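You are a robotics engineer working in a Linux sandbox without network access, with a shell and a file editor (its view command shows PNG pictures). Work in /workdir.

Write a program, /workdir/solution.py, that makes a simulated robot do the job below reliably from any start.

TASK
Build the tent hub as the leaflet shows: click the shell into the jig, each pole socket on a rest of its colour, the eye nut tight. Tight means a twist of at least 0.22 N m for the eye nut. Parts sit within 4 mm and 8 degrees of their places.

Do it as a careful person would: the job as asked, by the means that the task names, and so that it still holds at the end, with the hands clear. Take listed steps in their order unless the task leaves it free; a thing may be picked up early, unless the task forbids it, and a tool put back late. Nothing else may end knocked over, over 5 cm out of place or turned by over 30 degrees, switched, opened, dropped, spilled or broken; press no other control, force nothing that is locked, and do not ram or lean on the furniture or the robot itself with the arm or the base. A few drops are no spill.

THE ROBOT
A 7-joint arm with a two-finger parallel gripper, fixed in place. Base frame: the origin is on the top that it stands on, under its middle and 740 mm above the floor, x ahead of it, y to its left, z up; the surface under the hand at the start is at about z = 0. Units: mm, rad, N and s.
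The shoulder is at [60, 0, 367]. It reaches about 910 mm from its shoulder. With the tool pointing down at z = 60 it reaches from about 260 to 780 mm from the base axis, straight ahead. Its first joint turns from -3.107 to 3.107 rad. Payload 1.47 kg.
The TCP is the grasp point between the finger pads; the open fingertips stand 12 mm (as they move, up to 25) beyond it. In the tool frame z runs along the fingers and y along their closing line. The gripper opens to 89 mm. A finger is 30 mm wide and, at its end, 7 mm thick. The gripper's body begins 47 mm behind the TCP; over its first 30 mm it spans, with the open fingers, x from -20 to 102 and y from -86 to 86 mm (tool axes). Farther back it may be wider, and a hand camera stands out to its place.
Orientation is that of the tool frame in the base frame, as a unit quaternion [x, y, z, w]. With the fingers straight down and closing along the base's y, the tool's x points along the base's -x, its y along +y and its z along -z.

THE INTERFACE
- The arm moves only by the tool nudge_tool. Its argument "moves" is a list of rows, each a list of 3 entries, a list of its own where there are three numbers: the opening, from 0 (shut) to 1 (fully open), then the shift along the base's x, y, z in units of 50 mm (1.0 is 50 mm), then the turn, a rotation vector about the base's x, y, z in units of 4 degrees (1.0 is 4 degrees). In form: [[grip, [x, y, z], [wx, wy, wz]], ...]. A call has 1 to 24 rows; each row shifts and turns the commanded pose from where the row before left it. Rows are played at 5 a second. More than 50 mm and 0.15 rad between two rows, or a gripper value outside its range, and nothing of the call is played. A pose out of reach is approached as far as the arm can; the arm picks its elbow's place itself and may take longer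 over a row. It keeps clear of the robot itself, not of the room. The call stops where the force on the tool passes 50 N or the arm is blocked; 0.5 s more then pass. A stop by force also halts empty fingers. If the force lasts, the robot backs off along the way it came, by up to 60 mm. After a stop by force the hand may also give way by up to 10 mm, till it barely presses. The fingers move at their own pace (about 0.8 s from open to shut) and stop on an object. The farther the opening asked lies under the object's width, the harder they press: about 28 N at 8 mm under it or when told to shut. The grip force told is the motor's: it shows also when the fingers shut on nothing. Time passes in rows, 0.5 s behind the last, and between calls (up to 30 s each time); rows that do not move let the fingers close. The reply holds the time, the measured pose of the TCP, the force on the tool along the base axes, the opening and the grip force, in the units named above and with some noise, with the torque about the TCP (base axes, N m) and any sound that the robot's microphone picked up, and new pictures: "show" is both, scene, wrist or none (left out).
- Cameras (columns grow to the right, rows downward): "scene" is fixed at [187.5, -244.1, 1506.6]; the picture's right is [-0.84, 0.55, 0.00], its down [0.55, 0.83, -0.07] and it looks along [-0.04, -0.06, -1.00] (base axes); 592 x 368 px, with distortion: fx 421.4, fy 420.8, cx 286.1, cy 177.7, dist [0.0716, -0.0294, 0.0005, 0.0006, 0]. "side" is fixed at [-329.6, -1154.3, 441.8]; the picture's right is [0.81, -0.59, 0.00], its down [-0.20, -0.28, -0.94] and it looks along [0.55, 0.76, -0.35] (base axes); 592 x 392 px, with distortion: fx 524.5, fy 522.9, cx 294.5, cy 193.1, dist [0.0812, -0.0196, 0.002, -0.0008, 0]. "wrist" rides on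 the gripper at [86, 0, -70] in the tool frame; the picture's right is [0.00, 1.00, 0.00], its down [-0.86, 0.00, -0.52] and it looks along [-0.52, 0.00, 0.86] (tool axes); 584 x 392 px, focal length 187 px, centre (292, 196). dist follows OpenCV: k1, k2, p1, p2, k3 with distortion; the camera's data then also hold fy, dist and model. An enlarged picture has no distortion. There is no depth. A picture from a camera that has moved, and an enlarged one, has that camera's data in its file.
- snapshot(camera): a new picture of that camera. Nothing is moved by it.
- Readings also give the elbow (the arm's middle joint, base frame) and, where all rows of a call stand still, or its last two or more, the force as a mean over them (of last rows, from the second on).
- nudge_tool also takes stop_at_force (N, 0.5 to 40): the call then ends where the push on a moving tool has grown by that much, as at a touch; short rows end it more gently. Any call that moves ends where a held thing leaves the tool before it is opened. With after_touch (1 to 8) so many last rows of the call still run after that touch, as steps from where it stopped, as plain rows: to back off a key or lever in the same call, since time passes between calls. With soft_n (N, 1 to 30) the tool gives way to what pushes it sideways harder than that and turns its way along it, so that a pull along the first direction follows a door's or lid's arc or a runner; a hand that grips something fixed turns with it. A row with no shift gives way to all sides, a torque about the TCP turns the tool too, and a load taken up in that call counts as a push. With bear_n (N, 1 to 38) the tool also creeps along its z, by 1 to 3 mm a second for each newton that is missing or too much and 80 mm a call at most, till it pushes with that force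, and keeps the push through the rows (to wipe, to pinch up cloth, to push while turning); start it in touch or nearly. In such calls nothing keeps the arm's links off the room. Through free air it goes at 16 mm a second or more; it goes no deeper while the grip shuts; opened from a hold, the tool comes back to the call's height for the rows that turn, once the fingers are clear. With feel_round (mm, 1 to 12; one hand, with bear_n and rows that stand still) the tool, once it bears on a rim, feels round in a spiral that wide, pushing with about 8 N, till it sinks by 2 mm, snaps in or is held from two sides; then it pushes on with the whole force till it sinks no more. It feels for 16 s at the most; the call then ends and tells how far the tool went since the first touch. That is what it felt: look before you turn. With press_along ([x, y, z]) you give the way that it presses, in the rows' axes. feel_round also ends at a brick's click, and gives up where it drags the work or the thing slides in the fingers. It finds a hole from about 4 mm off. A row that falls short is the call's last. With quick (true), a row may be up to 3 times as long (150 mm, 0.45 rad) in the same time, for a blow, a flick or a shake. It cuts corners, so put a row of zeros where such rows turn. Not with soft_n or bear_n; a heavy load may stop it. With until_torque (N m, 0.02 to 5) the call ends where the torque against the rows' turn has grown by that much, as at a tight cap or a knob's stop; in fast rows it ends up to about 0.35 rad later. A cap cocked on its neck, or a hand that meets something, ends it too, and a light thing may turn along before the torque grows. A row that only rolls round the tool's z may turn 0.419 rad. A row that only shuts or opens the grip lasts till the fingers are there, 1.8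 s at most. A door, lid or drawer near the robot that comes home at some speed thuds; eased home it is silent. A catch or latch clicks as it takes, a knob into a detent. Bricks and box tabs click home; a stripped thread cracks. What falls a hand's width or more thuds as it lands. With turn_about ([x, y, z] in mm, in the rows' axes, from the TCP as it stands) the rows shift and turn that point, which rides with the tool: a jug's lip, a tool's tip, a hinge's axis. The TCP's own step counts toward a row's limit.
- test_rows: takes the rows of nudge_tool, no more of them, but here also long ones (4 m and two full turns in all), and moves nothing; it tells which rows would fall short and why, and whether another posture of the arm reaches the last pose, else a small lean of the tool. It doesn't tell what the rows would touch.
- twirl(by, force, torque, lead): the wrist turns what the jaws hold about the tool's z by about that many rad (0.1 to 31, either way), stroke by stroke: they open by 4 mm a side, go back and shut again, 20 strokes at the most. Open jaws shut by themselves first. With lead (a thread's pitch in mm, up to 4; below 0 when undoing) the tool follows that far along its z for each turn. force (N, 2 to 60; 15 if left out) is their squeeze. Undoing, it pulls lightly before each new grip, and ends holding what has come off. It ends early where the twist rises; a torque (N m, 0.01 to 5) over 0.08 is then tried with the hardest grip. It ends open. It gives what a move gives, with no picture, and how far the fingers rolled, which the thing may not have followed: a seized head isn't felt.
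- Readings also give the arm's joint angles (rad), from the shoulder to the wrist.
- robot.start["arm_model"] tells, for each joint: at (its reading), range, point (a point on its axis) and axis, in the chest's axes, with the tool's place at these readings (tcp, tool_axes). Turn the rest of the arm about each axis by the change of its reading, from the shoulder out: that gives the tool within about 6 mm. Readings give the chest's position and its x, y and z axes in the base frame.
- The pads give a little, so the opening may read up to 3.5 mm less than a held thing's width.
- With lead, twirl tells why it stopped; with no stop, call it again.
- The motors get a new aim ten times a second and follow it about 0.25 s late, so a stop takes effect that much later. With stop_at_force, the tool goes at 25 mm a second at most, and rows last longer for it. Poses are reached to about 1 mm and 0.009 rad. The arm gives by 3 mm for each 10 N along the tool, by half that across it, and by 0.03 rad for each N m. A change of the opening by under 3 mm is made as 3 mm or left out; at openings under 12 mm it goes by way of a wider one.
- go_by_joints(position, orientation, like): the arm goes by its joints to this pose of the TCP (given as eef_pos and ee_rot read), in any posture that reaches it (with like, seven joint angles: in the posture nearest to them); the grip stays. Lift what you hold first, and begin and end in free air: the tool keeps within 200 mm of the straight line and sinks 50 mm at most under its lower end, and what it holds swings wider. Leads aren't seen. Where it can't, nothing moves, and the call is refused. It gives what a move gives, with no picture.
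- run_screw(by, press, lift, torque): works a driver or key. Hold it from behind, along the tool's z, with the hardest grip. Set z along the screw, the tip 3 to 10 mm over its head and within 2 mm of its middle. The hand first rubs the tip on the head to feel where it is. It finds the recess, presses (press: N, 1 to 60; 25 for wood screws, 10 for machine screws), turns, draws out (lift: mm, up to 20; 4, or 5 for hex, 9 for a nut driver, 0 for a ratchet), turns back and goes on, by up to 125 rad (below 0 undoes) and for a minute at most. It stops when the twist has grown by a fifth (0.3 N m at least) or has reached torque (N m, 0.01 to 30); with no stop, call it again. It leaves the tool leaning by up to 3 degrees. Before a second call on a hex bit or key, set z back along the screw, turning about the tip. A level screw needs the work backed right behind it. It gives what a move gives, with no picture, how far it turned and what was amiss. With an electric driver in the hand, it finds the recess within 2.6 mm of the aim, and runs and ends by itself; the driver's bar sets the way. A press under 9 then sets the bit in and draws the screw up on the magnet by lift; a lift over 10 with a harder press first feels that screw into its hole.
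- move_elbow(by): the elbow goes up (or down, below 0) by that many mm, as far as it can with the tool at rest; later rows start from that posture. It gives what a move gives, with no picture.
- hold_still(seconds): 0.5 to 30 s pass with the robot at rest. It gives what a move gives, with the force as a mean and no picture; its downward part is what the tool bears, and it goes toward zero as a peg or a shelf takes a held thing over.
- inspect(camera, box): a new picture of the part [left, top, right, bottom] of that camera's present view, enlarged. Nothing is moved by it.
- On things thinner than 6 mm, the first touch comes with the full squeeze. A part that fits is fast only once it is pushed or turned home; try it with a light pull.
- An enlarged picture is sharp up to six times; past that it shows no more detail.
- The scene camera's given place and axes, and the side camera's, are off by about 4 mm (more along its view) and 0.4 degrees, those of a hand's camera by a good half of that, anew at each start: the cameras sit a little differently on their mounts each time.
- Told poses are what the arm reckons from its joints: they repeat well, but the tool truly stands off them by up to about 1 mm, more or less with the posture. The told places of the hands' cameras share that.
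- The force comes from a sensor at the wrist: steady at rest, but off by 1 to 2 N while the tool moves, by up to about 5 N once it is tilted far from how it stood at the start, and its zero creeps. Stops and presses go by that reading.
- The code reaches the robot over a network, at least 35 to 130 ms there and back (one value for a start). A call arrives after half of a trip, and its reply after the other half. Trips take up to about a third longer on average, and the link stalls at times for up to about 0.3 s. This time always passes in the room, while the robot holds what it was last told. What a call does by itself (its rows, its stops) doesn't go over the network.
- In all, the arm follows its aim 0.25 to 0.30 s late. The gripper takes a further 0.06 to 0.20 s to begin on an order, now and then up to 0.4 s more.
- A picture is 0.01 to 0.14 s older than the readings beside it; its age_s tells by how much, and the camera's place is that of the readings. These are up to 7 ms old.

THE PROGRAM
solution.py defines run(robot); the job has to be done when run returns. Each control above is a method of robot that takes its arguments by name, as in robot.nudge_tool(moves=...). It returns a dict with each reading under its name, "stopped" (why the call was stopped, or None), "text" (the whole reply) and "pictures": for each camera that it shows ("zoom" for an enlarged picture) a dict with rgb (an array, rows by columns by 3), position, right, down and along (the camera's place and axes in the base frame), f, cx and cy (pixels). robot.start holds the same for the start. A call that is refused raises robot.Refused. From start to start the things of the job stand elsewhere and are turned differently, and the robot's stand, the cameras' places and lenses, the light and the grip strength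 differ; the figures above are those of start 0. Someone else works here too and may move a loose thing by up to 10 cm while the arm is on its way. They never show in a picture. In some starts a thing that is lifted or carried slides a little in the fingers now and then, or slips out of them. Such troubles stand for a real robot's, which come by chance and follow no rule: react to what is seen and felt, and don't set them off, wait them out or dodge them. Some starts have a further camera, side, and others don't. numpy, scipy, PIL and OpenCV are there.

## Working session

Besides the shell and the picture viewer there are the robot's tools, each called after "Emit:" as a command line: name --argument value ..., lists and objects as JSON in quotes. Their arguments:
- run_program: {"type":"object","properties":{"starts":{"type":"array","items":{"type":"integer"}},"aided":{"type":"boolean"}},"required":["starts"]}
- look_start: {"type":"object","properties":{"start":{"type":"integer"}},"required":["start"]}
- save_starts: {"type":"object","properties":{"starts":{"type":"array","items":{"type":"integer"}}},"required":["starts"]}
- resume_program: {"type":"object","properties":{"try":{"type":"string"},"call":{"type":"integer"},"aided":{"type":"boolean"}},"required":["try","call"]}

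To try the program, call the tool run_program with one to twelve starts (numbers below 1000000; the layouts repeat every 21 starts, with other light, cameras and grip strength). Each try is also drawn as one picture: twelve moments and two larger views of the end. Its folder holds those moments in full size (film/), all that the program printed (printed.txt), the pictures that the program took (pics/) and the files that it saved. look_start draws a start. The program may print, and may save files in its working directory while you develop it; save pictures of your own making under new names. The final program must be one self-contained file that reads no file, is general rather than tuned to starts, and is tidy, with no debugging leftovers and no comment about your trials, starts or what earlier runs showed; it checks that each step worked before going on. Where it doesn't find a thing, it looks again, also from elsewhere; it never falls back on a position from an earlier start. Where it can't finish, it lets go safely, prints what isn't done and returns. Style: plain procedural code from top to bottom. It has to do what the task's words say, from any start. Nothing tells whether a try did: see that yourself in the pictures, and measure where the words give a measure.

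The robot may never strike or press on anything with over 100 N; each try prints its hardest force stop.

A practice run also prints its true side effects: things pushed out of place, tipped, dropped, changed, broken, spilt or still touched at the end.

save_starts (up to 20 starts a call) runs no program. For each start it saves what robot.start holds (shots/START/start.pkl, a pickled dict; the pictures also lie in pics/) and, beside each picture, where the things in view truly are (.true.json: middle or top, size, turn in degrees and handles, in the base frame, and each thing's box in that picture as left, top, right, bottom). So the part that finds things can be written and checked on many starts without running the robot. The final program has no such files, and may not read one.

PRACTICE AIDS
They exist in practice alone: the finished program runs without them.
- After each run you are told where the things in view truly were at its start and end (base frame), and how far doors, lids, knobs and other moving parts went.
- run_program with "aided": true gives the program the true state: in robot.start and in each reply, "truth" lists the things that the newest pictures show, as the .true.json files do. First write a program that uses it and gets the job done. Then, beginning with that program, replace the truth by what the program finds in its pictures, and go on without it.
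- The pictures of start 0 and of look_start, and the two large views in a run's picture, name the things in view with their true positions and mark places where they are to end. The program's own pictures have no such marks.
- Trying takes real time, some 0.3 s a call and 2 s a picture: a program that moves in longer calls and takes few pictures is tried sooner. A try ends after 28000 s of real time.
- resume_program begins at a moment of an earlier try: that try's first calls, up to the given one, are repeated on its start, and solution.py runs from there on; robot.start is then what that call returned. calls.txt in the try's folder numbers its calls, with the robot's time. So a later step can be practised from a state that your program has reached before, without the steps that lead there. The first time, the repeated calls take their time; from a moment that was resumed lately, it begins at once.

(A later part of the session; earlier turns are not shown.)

```bash
cd /workdir; awk '/pick eye nut seat True/{on=1} on{print}' runs/040_start69/trace.txt | grep -v "adopt\|picture" | head -50 | cut -c1-200
```

```text
  > pick eye nut seat True (1.3s)
290 go_by   t549 [ 488.3 -149.3  165. ] F [0.4, -0.4, -0.4] T -0.01 w 8.1 27.9 [-0.35  0.21  0.02  2.3  -0.01  0.64 -2.42]  
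  > examine_held eye nut True [ 0.1  0.  45.6] change [-0.  0. -0.] turn [-0.1 -0.   0.1] q [0.56 0.56 0.57 0.57] (0.2s)
292 nudge 1  t550 [ 488.8 -149.8  164.8] F [0.6, -0.5, -0.7] T 0.0 w 8.1 28.0   
293 nudge 4 {'stop_at_force': 8} t552 [ 488.7 -149.6  125. ] F [0.4, -0.2, -0.5] T -0.01 w 8.1 27.8   
294 nudge 10 {'stop_at_force': 4} t554 [ 488.8 -149.   115.1] F [-1.4, 0.6, 0.9] T 0.02 w 8.1 28.5  stopped in row 7: the force on the tool changed by as much a heard: pop
  > set_down left 8.0 part [ 487.7 -149.5   69.4] tilt 0.2 yaw 119.9 target [ 487.6 -150.2   61.4] tilt 0.0 yaw 120.0 (0.0s)
295 nudge 1  t555 [ 488.9 -149.   115.2] F [-1.9, 0.7, 0.9] T 0.01 w 8.1 27.6   
296 nudge 6 {'until_torque': 0.15} t557 [ 488.9 -149.1  115. ] F [-0.4, 2.2, 2.7] T 0.03 w 8.1 28.1   
297 nudge 6 {'until_torque': 0.15} t559 [ 488.8 -149.2  114.8] F [0.1, 1.1, 3.3] T 0.02 w 8.1 27.8   
298 nudge 6 {'until_torque': 0.15} t561 [ 488.4 -149.1  114.8] F [2.5, -0.7, -0.8] T -0.01 w 8.1 28.3   
299 nudge 6 {'until_torque': 0.15} t562 [ 488.8 -149.   114.6] F [-0.5, -2.4, 2.0] T -0.01 w 8.1 28.1   
300 nudge 6 {'until_torque': 0.15} t564 [ 488.6 -149.   114.5] F [-0.4, -0.7, 3.6] T 0.03 w 8.1 28.2   
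301 nudge 6 {'until_torque': 0.15} t566 [ 488.6 -149.1  114.5] F [-0.7, 0.2, -0.1] T 0.03 w 8.1 28.2   
302 nudge 1  t567 [ 488.6 -149.1  114.5] F [-0.9, 0.3, 0.3] T 0.0 w 8.1 27.0   
303 nudge 1  t568 [ 488.3 -149.7  114.5] F [0.1, -0.6, -2.8] T -0.02 w 8.1 28.0   
304 nudge 1  t569 [ 488.2 -149.5  114.5] F [0.5, -0.2, -3.0] T 0.02 w 8.1 27.4   
305 nudge 1  t569 [ 488.6 -149.8  115.5] F [0.5, -0.1, -2.6] T 0.0 w 8.1 27.6   
306 nudge 1  t570 [ 488.7 -149.8  115.5] F [-0.3, -0.1, -0.3] T -0.01 w 8.1 27.3   
307 nudge 1  t571 [ 488.9 -149.8  115.3] F [-1.7, 1.1, 5.0] T 0.0 w 8.1 27.9   
308 nudge 1  t572 [ 489.1 -149.9  115.2] F [-2.8, 1.7, 8.0] T 0.01 w 8.1 28.2   
309 nudge 1  t573 [ 489.  -149.9  115.1] F [-3.1, 1.2, 11.5] T 0.03 w 8.1 28.1   
310 nudge 1  t574 [ 489. -150.  115.] F [-2.5, 0.8, 13.5] T 0.04 w 8.1 28.0   
311 nudge 1  t574 [ 488.9 -150.2  115. ] F [-2.8, 1.2, 15.7] T 0.03 w 8.1 27.7   
312 nudge 1  t575 [ 489.  -150.4  114.8] F [-3.2, 0.6, 19.4] T 0.03 w 8.1 27.7   
313 nudge 1  t576 [ 488.8 -150.4  114.7] F [-2.9, 0.6, 22.1] T 0.03 w 8.1 27.9   
314 nudge 1  t577 [ 488.9 -150.3  114.6] F [-3.6, 0.8, 24.1] T 0.03 w 8.1 27.3   
315 nudge 1  t578 [ 488.2 -149.4  114.1] F [-4.0, 2.9, 27.4] T 0.0 w 8.1 27.8   
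316 nudge 1  t578 [ 488.2 -149.4  114.1] F [-4.9, 2.6, 31.0] T 0.02 w 8.1 27.5   
317 nudge 1  t579 [ 488.1 -149.3  114. ] F [-4.0, 1.7, 32.3] T 0.03 w 8.1 27.8   
318 nudge 1  t580 [ 488.1 -149.3  113.8] F [-4.4, 1.8, 36.4] T 0.03 w 8.1 28.0   
319 nudge 1  t581 [ 487.9 -149.4  113.9] F [0.5, -0.2, 1.3] T -0.04 w 8.1 27.8   
320 nudge 1  t582 [ 487.8 -149.4  114. ] F [1.3, -0.4, -2.2] T 0.01 w 8.1 27.7   
321 nudge 1  t583 [ 487.9 -149.4  114. ] F [0.4, -0.7, -2.7] T 0.0 w 8.1 28.8   
322 nudge 1  t584 [ 488.4 -149.8  115. ] F [-0.3, 0.3, -1.7] T 0.01 w 8.1 27.9   
323 nudge 15  t588 [ 488.6 -151.   164.2] F [0.5, -0.6, -5.3] T 0.0 w 8.1 28.3   
324 go_by   t592 [ 357.9 -150.1  163.6] F [0.0, -0.5, -5.1] T -0.04 w 8.1 27.9 [ 0.57  0.41 -1.09  2.28  0.38  1.19  0.44]  
325 go_by   t596 [ 486.7 -152.5  164.2] F [-1.8, -2.9, -3.7] T -0.22 w 11.6 27.8 [-0.33  0.22 -0.01  2.29 -0.    0.65 -2.42]  
326 nudge 1  t597 [ 486.8 -152.5  164.2] F [-1.9, -2.8, -3.8] T -0.19 w 11.6 27.8   mean force: [-1.83, -2.88, -3.86]
327 go_by   t599 [ 439.5 -360.   162.8] F [0.7, -0.7, -5.4] T -0.01 w 8.1 28.0 [-0.76  0.41  0.    2.   -0.    0.75 -2.43]  
328 nudge 24 {'stop_at_force': 4} t601 [ 439.7 -360.1  134.6] F [1.1, -1.0, -2.2] T -0.01 w 8.1 28.4  stopped in row 10: the force on the tool changed by as much  
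329 nudge 1  t603 [ 440.  -359.2  134.6] F [0.6, -0.3, 0.0] T -0.01 w 16.5 0.1   mean force: [0.48, -0.48, -0.13]
330 nudge 5  t605 [ 439.6 -358.7  192.6] F [0.3, -0.6, 0.2] T -0.01 w 16.5 0.1   
331 go_by   t607 [ 439.8 -359.9  220.1] F [0.5, -0.7, 0.0] T -0.01 w 16.5 0.0 [-0.76  0.3  -0.    1.98  0.    0.86 -1.74]  
332 nudge 1  t608 [ 439.9 -359.9  220. ] F [0.8, -0.6, -0.1] T -0.01 w 88.8 0.1   mean force: [0.55, -0.48, 0.03]
334 go_by   t611 [ 439.5 -360.3  220.1] F [0.5, -0.6, -0.1] T -0.01 w 88.8 0.0 [-0.76  0.3  -0.    1.98  0.    0.86 -0.  ]  
335 nudge 1  t612 [ 439.5 -360.4  220. ] F [0.4, -0.5, 0.0] T -0.01 w 88.8 0.0   mean force: [0.4, -0.5, 0.06]
337 go_by   t615 [ 439.4 -360.   220.2] F [0.7, -0.3, 0.0] T -0.02 w 88.8 0.1 [-0.71  0.3  -0.05  1.98  0.02  0.87  1.73]  
338 nudge 1  t616 [ 439.6 -360.   220.2] F [0.4, -0.7, -0.1] T -0.01 w 88.8 0.1   mean force: [0.44, -0.46, 0.05]
  > locate eye nut mark -0.19 [ 425.5 -399.8   21.1] tilt 68.2 yaw 66.4 (14.9s)
```

```bash
cd /workdir; awk '/pick eye nut seat True/{on=1} on{print}' runs/040_start66/trace.txt | grep -v "adopt\|picture" | cut -c1-150 | sed -E "s/\{'until_torque': ([0-9.]+)\}/U\1/; s/mean force.*\]//" | head -130
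```

```text
  > pick eye nut seat True (1.5s)
344 go_by   t647 [417.3  -5.8 165.9] F [-0.6, -0.2, -0.8] T 0.01 w 7.9 28.1 [-0.1  -0.06  0.09  2.64 -0.    0.56 -2.62]  
  > examine_held eye nut True [-0.2  0.1 49.4] change [-0.1 -0.   3. ] turn [-0. -0. -0.] q [0.49 0.59 0.59 0.57] (0.2s)
346 nudge 1  t648 [417.2  -5.9 168.8] F [-0.2, -0.4, -0.6] T 0.01 w 7.9 27.8   
347 nudge 4 {'stop_at_force': 8} t650 [416.1  -6.1 128.4] F [-0.1, -0.1, -0.5] T 0.01 w 7.9 27.5   
348 nudge 1  t651 [417.9  -7.1 128.3] F [-0.3, -0.1, -0.8] T 0.01 w 7.9 27.7   
349 nudge 1  t652 [416.3  -5.9 129.2] F [-0.5, 0.1, -0.6] T 0.01 w 7.9 27.8   
350 nudge 1  t653 [417.7  -6.  128.9] F [-0.3, 0.0, -0.4] T 0.01 w 7.9 28.1   
351 nudge 10 {'stop_at_force': 4} t655 [415.9  -5.7 119.5] F [-2.3, -0.4, 1.1] T 0.02 w 7.9 28.0  stopped in row 6: the force on the tool changed by a
  > set_down left 8.9 part [414.8  -5.4  70.2] tilt 0.0 yaw -30.1 target [415.8  -6.2  61.4] tilt 0.0 yaw -30.0 (0.0s)
352 nudge 1  t656 [416.2  -5.8 119.6] F [-3.8, 1.0, 1.7] T 0.02 w 7.9 28.0   
353 nudge 5 U0.15 t657 [416.6  -5.7 119.3] F [-2.5, 2.1, 3.0] T 0.04 w 7.9 27.9   
354 nudge 5 U0.15 t659 [416.1  -5.7 119.2] F [1.9, 0.9, 0.1] T 0.01 w 7.9 28.1   
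355 nudge 5 U0.15 t660 [416.8  -5.8 119.1] F [2.7, -0.9, 0.3] T 0.04 w 7.9 28.0   
356 nudge 5 U0.15 t662 [417.3  -6.6 118.7] F [0.4, -2.3, 4.1] T 0.05 w 7.9 28.1   
357 nudge 5 U0.15 t664 [417.2  -7.3 118.7] F [0.0, -1.5, 0.8] T 0.02 w 7.9 28.0   
358 nudge 5 U0.15 t666 [416.7  -7.6 118.5] F [-2.7, -1.5, 2.1] T 0.05 w 7.9 28.5   
359 nudge 5 U0.15 t667 [416.1  -7.1 118.3] F [-2.8, -0.9, 1.7] T 0.05 w 7.9 27.3   
360 nudge 1  t668 [416.5  -7.4 118.4] F [-3.0, 0.9, 0.8] T 0.05 w 7.9 27.8   
361 nudge 1  t669 [416.6  -7.4 118.4] F [-2.8, 0.9, 1.4] T 0.05 w 7.9 27.7   
362 nudge 1  t670 [416.7  -7.3 118.8] F [-2.2, -0.1, -1.9] T 0.01 w 7.9 27.5   
363 nudge 1  t670 [416.8  -7.4 119.8] F [-0.3, 0.0, -4.0] T 0.01 w 7.9 27.8   
364 nudge 1  t671 [416.7  -7.5 119.6] F [-3.0, 0.2, 2.2] T 0.01 w 7.9 27.9   
365 nudge 1  t672 [416.8  -7.5 119.5] F [-4.2, 0.1, 4.8] T 0.01 w 7.9 27.8   
366 nudge 1  t673 [416.6  -7.6 119.3] F [-4.6, 0.2, 9.3] T 0.02 w 7.9 28.2   
367 nudge 1  t674 [416.5  -7.7 119.3] F [-3.9, 0.1, 11.2] T 0.02 w 7.9 28.2   
368 nudge 1  t675 [417.   -7.9 119.2] F [-4.2, 0.3, 13.6] T 0.02 w 7.9 27.5   
369 nudge 1  t676 [417.2  -7.8 119. ] F [-4.5, -0.6, 17.8] T 0.02 w 7.9 28.0   
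370 nudge 1  t676 [417.3  -7.8 118.9] F [-4.2, -1.1, 19.9] T 0.02 w 7.9 27.3   
371 nudge 1  t677 [416.   -7.8 118.1] F [-4.8, 1.5, 22.0] T -0.01 w 7.9 27.9   
372 nudge 1  t678 [416.   -7.7 118. ] F [-5.6, -0.4, 24.9] T 0.04 w 7.9 28.0   
373 nudge 1  t679 [415.9  -7.8 117.9] F [-4.5, -0.1, 27.6] T 0.02 w 7.9 28.4   
374 nudge 1  t680 [415.9  -7.8 117.8] F [-5.3, 0.0, 30.1] T 0.01 w 7.9 27.7   
375 nudge 1  t680 [415.9  -7.7 117.3] F [-2.9, 0.6, 30.6] T 0.0 w 7.9 27.9   
376 nudge 1  t681 [415.8  -7.8 115.6] F [-2.9, -1.7, 30.4] T 0.04 w 7.9 28.7   
377 nudge 1  t682 [415.7  -7.8 115.1] F [-2.1, 0.9, 30.9] T 0.01 w 7.9 27.8   
378 nudge 1  t683 [415.9  -8.  112.8] F [-1.0, 0.4, 28.9] T 0.0 w 7.9 27.8   
379 nudge 1  t684 [415.9  -7.9 112.8] F [-2.3, -1.4, 32.6] T 0.05 w 7.9 28.2   
380 nudge 1  t685 [415.9  -7.9 112.3] F [-2.5, 1.2, 35.7] T 0.01 w 7.9 27.7   
381 nudge 1  t686 [415.7  -7.8 107.7] F [0.7, -1.7, 27.8] T -0.01 w 7.9 27.7   
382 nudge 1  t686 [415.7  -7.8 107.7] F [-0.7, 0.4, 32.2] T -0.02 w 7.9 27.8   
383 nudge 1  t687 [415.7  -7.8 107.7] F [-1.5, 0.8, 34.9] T -0.01 w 7.9 27.7   
384 nudge 1  t688 [416.1  -8.  107.8] F [-3.6, 1.2, 0.2] T 0.02 w 7.9 27.9   
385 nudge 1  t689 [416.2  -8.1 107.8] F [-2.8, 1.1, -2.1] T 0.03 w 7.9 28.3   
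386 nudge 1  t690 [416.1  -8.2 107.9] F [-3.2, 1.5, -2.0] T 0.02 w 7.9 28.1   
387 nudge 1  t691 [416.2  -8.4 108.2] F [-2.2, 1.5, -4.8] T 0.0 w 7.9 27.7   
388 nudge 1  t691 [416.2  -8.1 107.9] F [-4.1, 0.5, -0.7] T 0.02 w 7.9 27.7   
389 nudge 1  t693 [417.1  -8.5 108.2] F [-0.3, 0.4, -0.1] T 0.0 w 52.4 0.0   
390 nudge 24  t698 [418.   -8.1 103.5] F [-0.2, 0.0, -0.2] T 0.01 w 52.4 0.0   
391 nudge 1  t699 [418.1  -7.9 103.5] F [-0.6, 0.0, -0.1] T 0.02 w 52.4 0.0   
392 nudge 1  t700 [417.   -7.4 103.3] F [-2.0, 2.2, 0.0] T 0.03 w 24.0 25.8   
393 nudge 12 U0.1 t703 [417.8  -7.1 104.4] F [-2.9, 1.1, 2.3] T 0.05 w 24.0 26.2   
394 nudge 12 U0.1 t706 [416.7  -6.9 104.2] F [-1.1, 0.9, -0.5] T 0.04 w 24.0 26.2   
395 nudge 12 U0.1 t710 [416.8  -7.2 104. ] F [-0.7, 2.1, 0.8] T 0.05 w 24.0 26.4   
396 nudge 12 U0.1 t712 [416.9  -6.5 103.4] F [-1.5, 1.3, 3.2] T 0.04 w 24.0 25.9   
397 nudge 2  t714 [416.8  -6.6 103.4] F [-1.2, 1.8, 3.2] T -0.01 w 24.0 26.6   
398 nudge 1  t715 [416.7  -7.1 102.8] F [-0.1, 0.3, -0.1] T 0.02 w 51.6 0.1   
399 nudge 24  t720 [416.8  -6.9 103.4] F [-0.5, 0.2, -0.1] T 0.01 w 51.6 0.0   
400 nudge 1  t721 [416.8  -7.1 103.2] F [-0.2, 0.0, -0.1] T 0.02 w 51.6 0.0   
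401 nudge 1  t722 [416.6  -7.1 103.2] F [-0.7, 0.2, 0.1] T 0.02 w 24.0 27.8   
402 nudge 10 U0.1 t725 [416.5  -6.9 103.1] F [-0.1, 0.8, 0.0] T 0.05 w 24.0 27.7   
403 nudge 10 U0.1 t728 [416.4  -6.8 102.9] F [0.0, 0.8, 0.1] T 0.03 w 24.0 28.0   
404 nudge 10 U0.1 t730 [416.3  -6.3 102.8] F [-1.1, 0.5, 3.2] T 0.04 w 24.0 27.4   
405 nudge 10 U0.1 t733 [416.5  -6.2 102.7] F [-0.2, 0.6, 0.2] T 0.04 w 24.0 27.7   
406 nudge 10 U0.1 t736 [416.7  -6.3 102.6] F [-0.3, 0.2, 0.1] T 0.04 w 24.0 27.6   
407 nudge 2  t737 [416.6  -6.1 102.6] F [-0.7, 0.3, 2.5] T 0.0 w 24.0 28.0   
408 nudge 1  t738 [416.5  -6.1 102.5] F [-0.1, 0.1, -0.2] T 0.01 w 51.6 0.1   
409 nudge 24  t743 [416.   -6.  102.8] F [-0.2, 0.3, 0.2] T 0.02 w 51.6 0.0   
410 nudge 1  t744 [416.   -6.1 102.7] F [-0.1, 0.2, -0.3] T 0.02 w 51.6 0.1   
411 nudge 1  t745 [416.3  -6.1 102.7] F [0.6, -0.1, -0.2] T 0.02 w 24.0 28.4   
412 nudge 11 U0.1 t748 [416.5  -6.4 102.6] F [0.0, -0.2, 0.2] T 0.04 w 24.0 27.4   
413 nudge 11 U0.1 t751 [416.5  -6.5 102.4] F [-0.2, 0.3, -0.3] T 0.02 w 24.0 28.0   
414 nudge 11 U0.1 t755 [416.7  -6.8 102.1] F [-1.6, 0.2, 2.9] T 0.05 w 24.0 27.6   
415 nudge 11 U0.1 t758 [416.5  -6.7 102. ] F [0.0, 0.0, 0.1] T 0.04 w 24.0 28.0   
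416 nudge 11 U0.1 t760 [416.6  -6.6 101.9] F [-0.8, -0.8, 3.2] T 0.05 w 24.0 28.0   
417 nudge 2  t762 [416.4  -6.7 101.9] F [-0.3, 0.0, 3.6] T -0.02 w 24.0 27.7   
418 nudge 1  t763 [415.8  -6.4 101.5] F [-0.5, 0.3, 0.0] T 0.02 w 51.6 0.0   
419 nudge 24  t768 [415.5  -6.1 102. ] F [-0.5, 0.0, -0.3] T 0.02 w 51.6 0.1   
420 nudge 1  t769 [415.8  -6.2 102. ] F [-0.6, 0.1, 0.0] T 0.01 w 51.6 0.1   
421 nudge 1  t770 [416.3  -6.4 102. ] F [0.1, -0.3, -0.2] T 0.02 w 24.0 27.6   
422 nudge 10 U0.1 t773 [416.4  -6.5 101.9] F [0.7, 0.2, 0.4] T 0.05 w 24.0 28.2   
423 nudge 10 U0.1 t776 [416.5  -6.6 101.7] F [-0.4, 0.0, 0.1] T 0.05 w 24.0 28.0   
424 nudge 10 U0.1 t778 [416.5  -6.6 101.6] F [-0.2, 0.1, 0.2] T 0.04 w 24.0 27.9   
425 nudge 10 U0.1 t781 [416.5  -6.6 101.4] F [-0.5, 0.0, 3.4] T 0.05 w 24.0 27.8   
426 nudge 10 U0.1 t784 [416.4  -6.6 101.3] F [0.0, -0.4, 0.3] T 0.03 w 24.0 27.8   
427 nudge 2  t785 [416.1  -6.6 101.4] F [1.3, -0.2, -0.1] T 0.01 w 24.0 27.7   
428 nudge 1  t786 [415.8  -6.7 101.2] F [-0.2, 0.0, -0.2] T 0.01 w 51.6 0.1   
429 nudge 24  t791 [415.7  -6.6 101.3] F [-0.3, -0.1, 0.0] T 0.02 w 51.6 0.0   
430 nudge 1  t792 [415.8  -5.7 101.3] F [-0.3, -0.1, 0.1] T 0.02 w 51.6 0.1   
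431 nudge 1  t794 [416.   -7.  101.3] F [0.9, -0.5, -0.1] T 0.02 w 24.0 27.8   
432 nudge 11 U0.1 t796 [416.   -6.9 101.1] F [-0.3, 0.2, 0.3] T 0.04 w 24.0 27.6   
433 nudge 11 U0.1 t799 [415.9  -6.7 101. ] F [-0.3, 0.2, 0.1] T 0.03 w 24.0 27.3   
434 nudge 11 U0.1 t802 [416.1  -6.5 100.9] F [-0.1, 0.3, 0.3] T 0.04 w 24.0 27.7   
435 nudge 11 U0.1 t805 [416.4  -6.3 100.7] F [-1.2, 0.5, 3.1] T 0.06 w 24.0 27.7   
436 nudge 11 U0.1 t808 [416.1  -6.4 100.7] F [2.1, 0.6, 0.0] T 0.04 w 24.0 27.9   
437 nudge 2  t809 [416.   -6.2 100.6] F [0.6, 0.4, 0.7] T 0.0 w 24.0 28.3   
438 nudge 1  t810 [415.4  -6.2 100.4] F [-0.3, -0.1, -0.3] T 0.03 w 51.6 0.1   
439 nudge 24  t816 [415.8  -5.7 101.1] F [-0.4, 0.2, 0.0] T 0.02 w 51.6 0.1   
440 nudge 1  t816 [415.7  -5.8 101.2] F [-0.5, 0.3, 0.4] T 0.02 w 51.6 0.1   
441 nudge 1  t818 [416.   -5.8 101.2] F [0.8, 0.2, 0.1] T 0.03 w 24.0 27.8   
442 nudge 10 U0.1 t820 [416.3  -6.1 101. ] F [0.2, 0.2, -0.1] T 0.03 w 24.0 28.1   
443 nudge 10 U0.1 t823 [416.4  -6.6 100.6] F [0.3, 0.1, 0.0] T 0.04 w 24.0 28.2   
444 nudge 10 U0.1 t826 [416.6  -6.5 100.5] F [-0.5, -0.6, 3.4] T 0.06 w 24.0 28.1   
445 nudge 10 U0.1 t828 [416.4  -6.7 100.4] F [0.3, 0.3, 0.6] T 0.04 w 24.0 28.3   
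446 nudge 10 U0.1 t831 [416.4  -6.3 100.3] F [-0.2, -2.2, 0.6] T 0.04 w 24.0 27.9   
447 nudge 2  t832 [416.4  -6.4 100.2] F [-0.5, -1.4, 2.5] T 0.0 w 24.0 27.8   
448 nudge 1  t833 [415.6  -5.9  99.9] F [-0.5, 0.0, 0.1] T 0.03 w 51.6 0.0   
449 nudge 24  t839 [415.7  -6.2 100.4] F [-0.2, 0.1, 0.2] T 0.03 w 51.6 0.1   
450 nudge 1  t840 [415.9  -6.4 100.3] F [-0.2, 0.1, 0.3] T 0.02 w 51.6 0.1   
451 nudge 1  t841 [416.1  -6.4 100.3] F [0.2, -0.2, 0.2] T 0.02 w 24.0 27.9   
452 nudge 10 U0.1 t844 [416.   -6.4 100.1] F [-0.2, -0.1, 0.3] T 0.04 w 24.0 27.8   
453 nudge 10 U0.1 t846 [416.   -6.4  99.9] F [-0.5, 0.4, 0.3] T 0.03 w 24.0 27.5   
454 nudge 10 U0.1 t849 [416.1  -6.3  99.8] F [-0.2, 0.3, 0.5] T 0.04 w 24.0 27.9   
455 nudge 10 U0.1 t852 [416.2  -6.2  99.6] F [1.0, 0.8, 2.8] T 0.04 w 24.0 27.8   
456 nudge 10 U0.1 t854 [416.5  -6.2  99.6] F [0.2, 0.2, 0.1] T 0.04 w 24.0 28.0   
457 nudge 2  t855 [416.5  -6.2  99.7] F [0.1, 0.1, 0.3] T 0.01 w 24.0 28.1   
458 nudge 1  t856 [416.5  -6.2  99.6] F [-0.4, 0.6, 0.1] T 0.03 w 51.6 0.1   
459 nudge 24  t862 [416.2  -5.4 100. ] F [-0.3, 0.6, 0.1] T 0.02 w 51.6 0.1   
460 nudge 1  t863 [416.2  -5.6 100. ] F [-0.7, 0.3, 0.2] T 0.02 w 51.6 0.1   
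461 nudge 1  t864 [416.4  -5.7 100. ] F [0.4, 0.5, 0.4] T 0.03 w 24.0 27.5   
462 nudge 10 U0.1 t867 [416.6  -6.  100.2] F [0.6, 0.6, 0.4] T 0.04 w 24.0 28.0   
463 nudge 10 U0.1 t869 [416.8  -6.1 100. ] F [1.9, -1.3, 2.5] T 0.05 w 24.0 27.7   
464 nudge 10 U0.1 t872 [417.2  -6.7  99.6] F [0.9, -0.9, 2.9] T 0.05 w 24.0 28.1   
465 nudge 10 U0.1 t874 [416.7  -6.8  99.6] F [1.1, -1.6, 0.5] T 0.03 w 24.0 28.2   
466 nudge 10 U0.1 t877 [416.8  -6.6  99.4] F [-2.5, -1.9, 1.7] T 0.06 w 24.0 27.4   
467 nudge 2  t878 [417.   -6.5  99.5] F [-2.2, -2.2, 1.7] T 0.02 w 24.0 27.8   
468 nudge 1  t879 [417.1  -6.6  99.5] F [-0.5, 0.4, 0.4] T 0.03 w 51.6 0.3   
469 nudge 24  t885 [417.1  -6.3  98.9] F [-0.2, 0.6, 0.0] T 0.03 w 51.6 0.1   
470 nudge 1  t886 [417.2  -6.3  98.9] F [-0.3, 0.6, 0.1] T 0.03 w 51.6 0.1   
471 nudge 1  t887 [416.8  -6.3  98.9] F [-1.3, 0.5, 0.9] T 0.03 w 24.0 27.5   
```

```bash
cd /workdir; grep -n "heard" runs/040_start66/trace.txt | cut -c1-250; echo; grep -n "heard: [sp]" runs/0{37,38,39,40}*/trace.txt | grep -v "snap" | cut -c1-220; echo; for s in 66 69; do awk '/pick shell seat True/{on=1} on{print} /CHECKPOINT handle buffer/{exit}' runs/040_start$s/trace.txt | cut -c1-170 | grep -v "picture\|plan_pick"; grep learn_room runs/040_start$s/trace.txt; done
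```

```text
79:54 nudge 1  t132 [417.4  -6.8  63. ] F [-3.5, -0.9, 23.2] T 0.0 w 13.9 28.0   heard: snap
273:180 go_by   t353 [328.3 286.4 112.2] F [-0.1, -0.3, 0.0] T 0.0 w 0.0 21.4 [0.46 0.2  0.32 2.58 0.19 0.33 1.69] the held thing left the tool; the commanded pose is now the  heard: thud | stopped: the held thing left the tool; the commanded pose is
519:351 nudge 10 {'stop_at_force': 4} t655 [415.9  -5.7 119.5] F [-2.3, -0.4, 1.1] T 0.02 w 7.9 28.0  stopped in row 6: the force on the tool changed by as much a heard: pop

runs/038_start44/trace.txt:409:276 nudge 4  t509 [452.4 -41.2 119.6] F [0.2, 0.0, -1.6] T 0.01 w 8.0 28.2   heard: pop
runs/038_start46/trace.txt:491:313 nudge 5 {'until_torque': 0.15} t584 [ 467.3 -240.5  115. ] F [-0.7, 0.7, -1.1] T 0.04 w 8.1 27.7   heard: pop
runs/040_start66/trace.txt:519:351 nudge 10 {'stop_at_force': 4} t655 [415.9  -5.7 119.5] F [-2.3, -0.4, 1.1] T 0.02 w 7.9 28.0  stopped in row 6: the force on the tool changed by as much a heard: pop
runs/040_start69/trace.txt:446:294 nudge 10 {'stop_at_force': 4} t554 [ 488.8 -149.   115.1] F [-1.4, 0.6, 0.9] T 0.02 w 8.1 28.5  stopped in row 7: the force on the tool changed by as much a heard: pop

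  > pick shell seat True (3.1s)
43 go_by   t119 [416.1  -6.5 120.5] F [-0.2, 0.2, -1.3] T 0.01 w 13.9 28.0 [-0.03  0.08  0.01  2.67 -0.01  0.38  0.26]  
  > examine_held shell True [-0.6 -0.  58.5] change [ 0.1 -0.   0.1] turn [ 0.  -0.1 -0. ] q [0.5  0.53 0.55 0.37] (1.2s)
45 nudge 1  t122 [417.1  -6.6 120.4] F [0.0, -0.2, -1.2] T 0.01 w 13.9 27.6   
46 nudge 5 {'stop_at_force': 8} t124 [416.5  -6.8  79.4] F [0.0, -0.3, -1.1] T 0.01 w 13.9 27.5   
47 nudge 10 {'stop_at_force': 4} t126 [417.4  -6.6  64.7] F [0.2, -0.2, 0.7] T 0.01 w 13.9 28.4  stopped in row 10: the force on the tool changed by as much  
  > set_down left 2.2 part [416.1  -6.1   6.3] tilt 0.2 yaw 74.9 target [415.3  -6.1   4.2] tilt 0.0 yaw 75.0 (0.0s)
48 nudge 1  t127 [417.2  -6.7  64.6] F [1.2, 0.1, 2.3] T 0.0 w 13.9 28.1   
49 nudge 1  t128 [417.3  -6.7  64.6] F [-1.3, -0.1, 9.0] T 0.01 w 13.9 28.5   
50 nudge 1  t129 [417.4  -6.7  64.5] F [-0.7, 0.2, 10.5] T 0.01 w 13.9 28.3   
51 nudge 1  t130 [417.5  -6.8  64.5] F [-1.2, 0.4, 13.2] T 0.01 w 13.9 28.2   
52 nudge 1  t131 [417.8  -6.7  64.4] F [-2.9, -1.7, 18.3] T 0.01 w 13.9 28.3   
53 nudge 1  t132 [417.8  -6.8  64.4] F [-2.7, 0.6, 20.0] T -0.01 w 13.9 28.3   
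54 nudge 1  t132 [417.4  -6.8  63. ] F [-3.5, -0.9, 23.2] T 0.0 w 13.9 28.0   heard: snap
55 nudge 1  t133 [417.3  -6.8  63. ] F [3.3, 0.0, 0.0] T 0.02 w 13.9 27.9   
56 nudge 1  t134 [417.3  -6.8  63. ] F [3.3, 0.3, -0.4] T -0.02 w 13.9 28.3   
57 nudge 1  t135 [417.3  -6.8  63. ] F [4.3, 0.1, -2.9] T -0.08 w 13.9 27.6   
58 nudge 1  t136 [417.3  -6.8  63. ] F [5.1, 0.1, -6.0] T 0.03 w 13.9 27.7   
59 nudge 1  t137 [417.3  -6.8  63. ] F [3.3, 0.1, -0.4] T -0.03 w 13.9 27.9   
60 nudge 1  t138 [416.6  -7.   62.8] F [-0.4, -0.2, -0.3] T 0.01 w 22.1 0.1   mean force: [1.03, -0.2, -0.11]
61 nudge 5  t139 [416.3  -7.1 121. ] F [0.1, -0.3, 0.0] T 0.01 w 22.1 0.1   
CHECKPOINT handle buffer ring call 61
  > learn_room jig [415.3  -6.1  -0. ] tilt 0.0 yaw 15.0 fix [ 1.1  1.8 -1. ] ['blue socket', 'blue socket', 'blue socket', 'red socket', 'red socket', 'blue socket'] (24.8s)
  > pick shell seat True (2.9s)
38 go_by   t118 [ 488.6 -149.2  120.3] F [0.0, -0.1, -0.9] T 0.0 w 13.5 27.8 [-0.3   0.32 -0.03  2.31  0.    0.51  1.5 ]  
  > examine_held shell True [-0.3  0.1 59.2] change [-0.   0.1  1.5] turn [0. 0. 0.] q [0.47 0.54 0.56 0.43] (1.3s)
40 nudge 1  t120 [ 488.7 -149.3  121.7] F [0.0, 0.0, -1.0] T -0.01 w 13.5 27.3   
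41 nudge 5 {'stop_at_force': 8} t122 [ 489.  -149.4   80.3] F [-0.1, -0.1, -0.7] T 0.0 w 13.5 28.4   
42 nudge 10 {'stop_at_force': 4} t125 [ 488.7 -149.7   64. ] F [-0.7, -0.5, 0.3] T -0.02 w 13.5 27.6  stopped in row 10: the force on the tool changed by as much  
  > set_down left 0.5 part [ 487.7 -150.3    4.7] tilt 0.1 yaw 15.1 target [ 487.8 -149.6    4.2] tilt 0.0 yaw 15.0 (0.0s)
43 nudge 1  t126 [ 488.7 -149.7   63.9] F [-2.1, -0.9, 2.7] T -0.01 w 13.5 27.8   
44 nudge 1  t126 [ 488.6 -149.8   63.8] F [-2.6, 0.1, 4.5] T -0.01 w 13.5 28.4   
45 nudge 1  t127 [ 488.6 -149.8   63.8] F [-2.9, 0.1, 8.6] T -0.02 w 13.5 27.9   
46 nudge 1  t128 [ 488.6 -149.9   63.7] F [-3.9, 0.4, 11.0] T -0.02 w 13.5 27.3   
47 nudge 1  t129 [ 488.6 -149.9   63.7] F [-4.6, 0.4, 14.6] T -0.01 w 13.5 27.9   
48 nudge 1  t130 [ 488.6 -150.    63.6] F [-3.1, 0.9, 16.0] T -0.01 w 13.5 27.9   
49 nudge 1  t131 [ 488.5 -150.    63.6] F [-3.3, 0.8, 19.7] T -0.01 w 13.5 27.6   
50 nudge 1  t132 [ 488.6 -150.    63.5] F [-4.5, 1.3, 22.0] T -0.02 w 13.5 27.8   
51 nudge 1  t132 [ 488.  -150.    62.7] F [-3.8, 0.8, 23.1] T 0.02 w 13.5 28.2   heard: snap
52 nudge 1  t133 [ 488.  -150.    62.7] F [0.0, -0.8, 0.4] T -0.06 w 13.5 27.3   
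53 nudge 1  t134 [ 488.  -150.    62.7] F [-0.5, -2.7, -2.0] T 0.03 w 13.5 27.8   
54 nudge 1  t135 [ 488.  -150.    62.7] F [1.0, -3.0, -4.4] T 0.04 w 13.5 27.7   
55 nudge 1  t136 [ 488.  -150.    62.7] F [-0.2, -2.9, -2.1] T 0.04 w 13.5 28.4   
56 nudge 1  t137 [ 488.4 -149.5   62.8] F [0.0, -0.2, 0.3] T -0.01 w 21.3 0.0   mean force: [-0.14, -0.67, -0.21]
57 nudge 5  t139 [ 488.3 -149.5  120.3] F [0.1, -0.2, -0.1] T 0.0 w 21.3 0.0   
CHECKPOINT handle buffer ring call 57
  > learn_room jig [ 487.8 -149.6    0. ] tilt 0.0 yaw 15.0 fix [-0.9 -0.3  2.1] ['blue socket', 'blue socket', 'blue socket', 'red socket', 'red socket', 'blue socket'] (27.1s)
```

```bash
cd /workdir; wc -l dev/p*.py; cat dev/build.sh
```

```text
  157 dev/p1_geom.py
   97 dev/p2_shapes.py
  221 dev/p3_vision.py
  366 dev/p4_plan.py
   99 dev/p5_move.py
  293 dev/p6_find.py
  389 dev/p7_task.py
   26 dev/p8_run.py
 1648 total
#!/bin/bash
# build.sh [extra files...] : core parts + extras
cd /workdir/dev; cat p1_geom.py p2_shapes.py p3_vision.py p4_plan.py p5_move.py p6_find.py p7_task.py "$@" > ../solution.py; python3 -c "import ast;ast.parse(open('/workdir/solution.py').read())"
```

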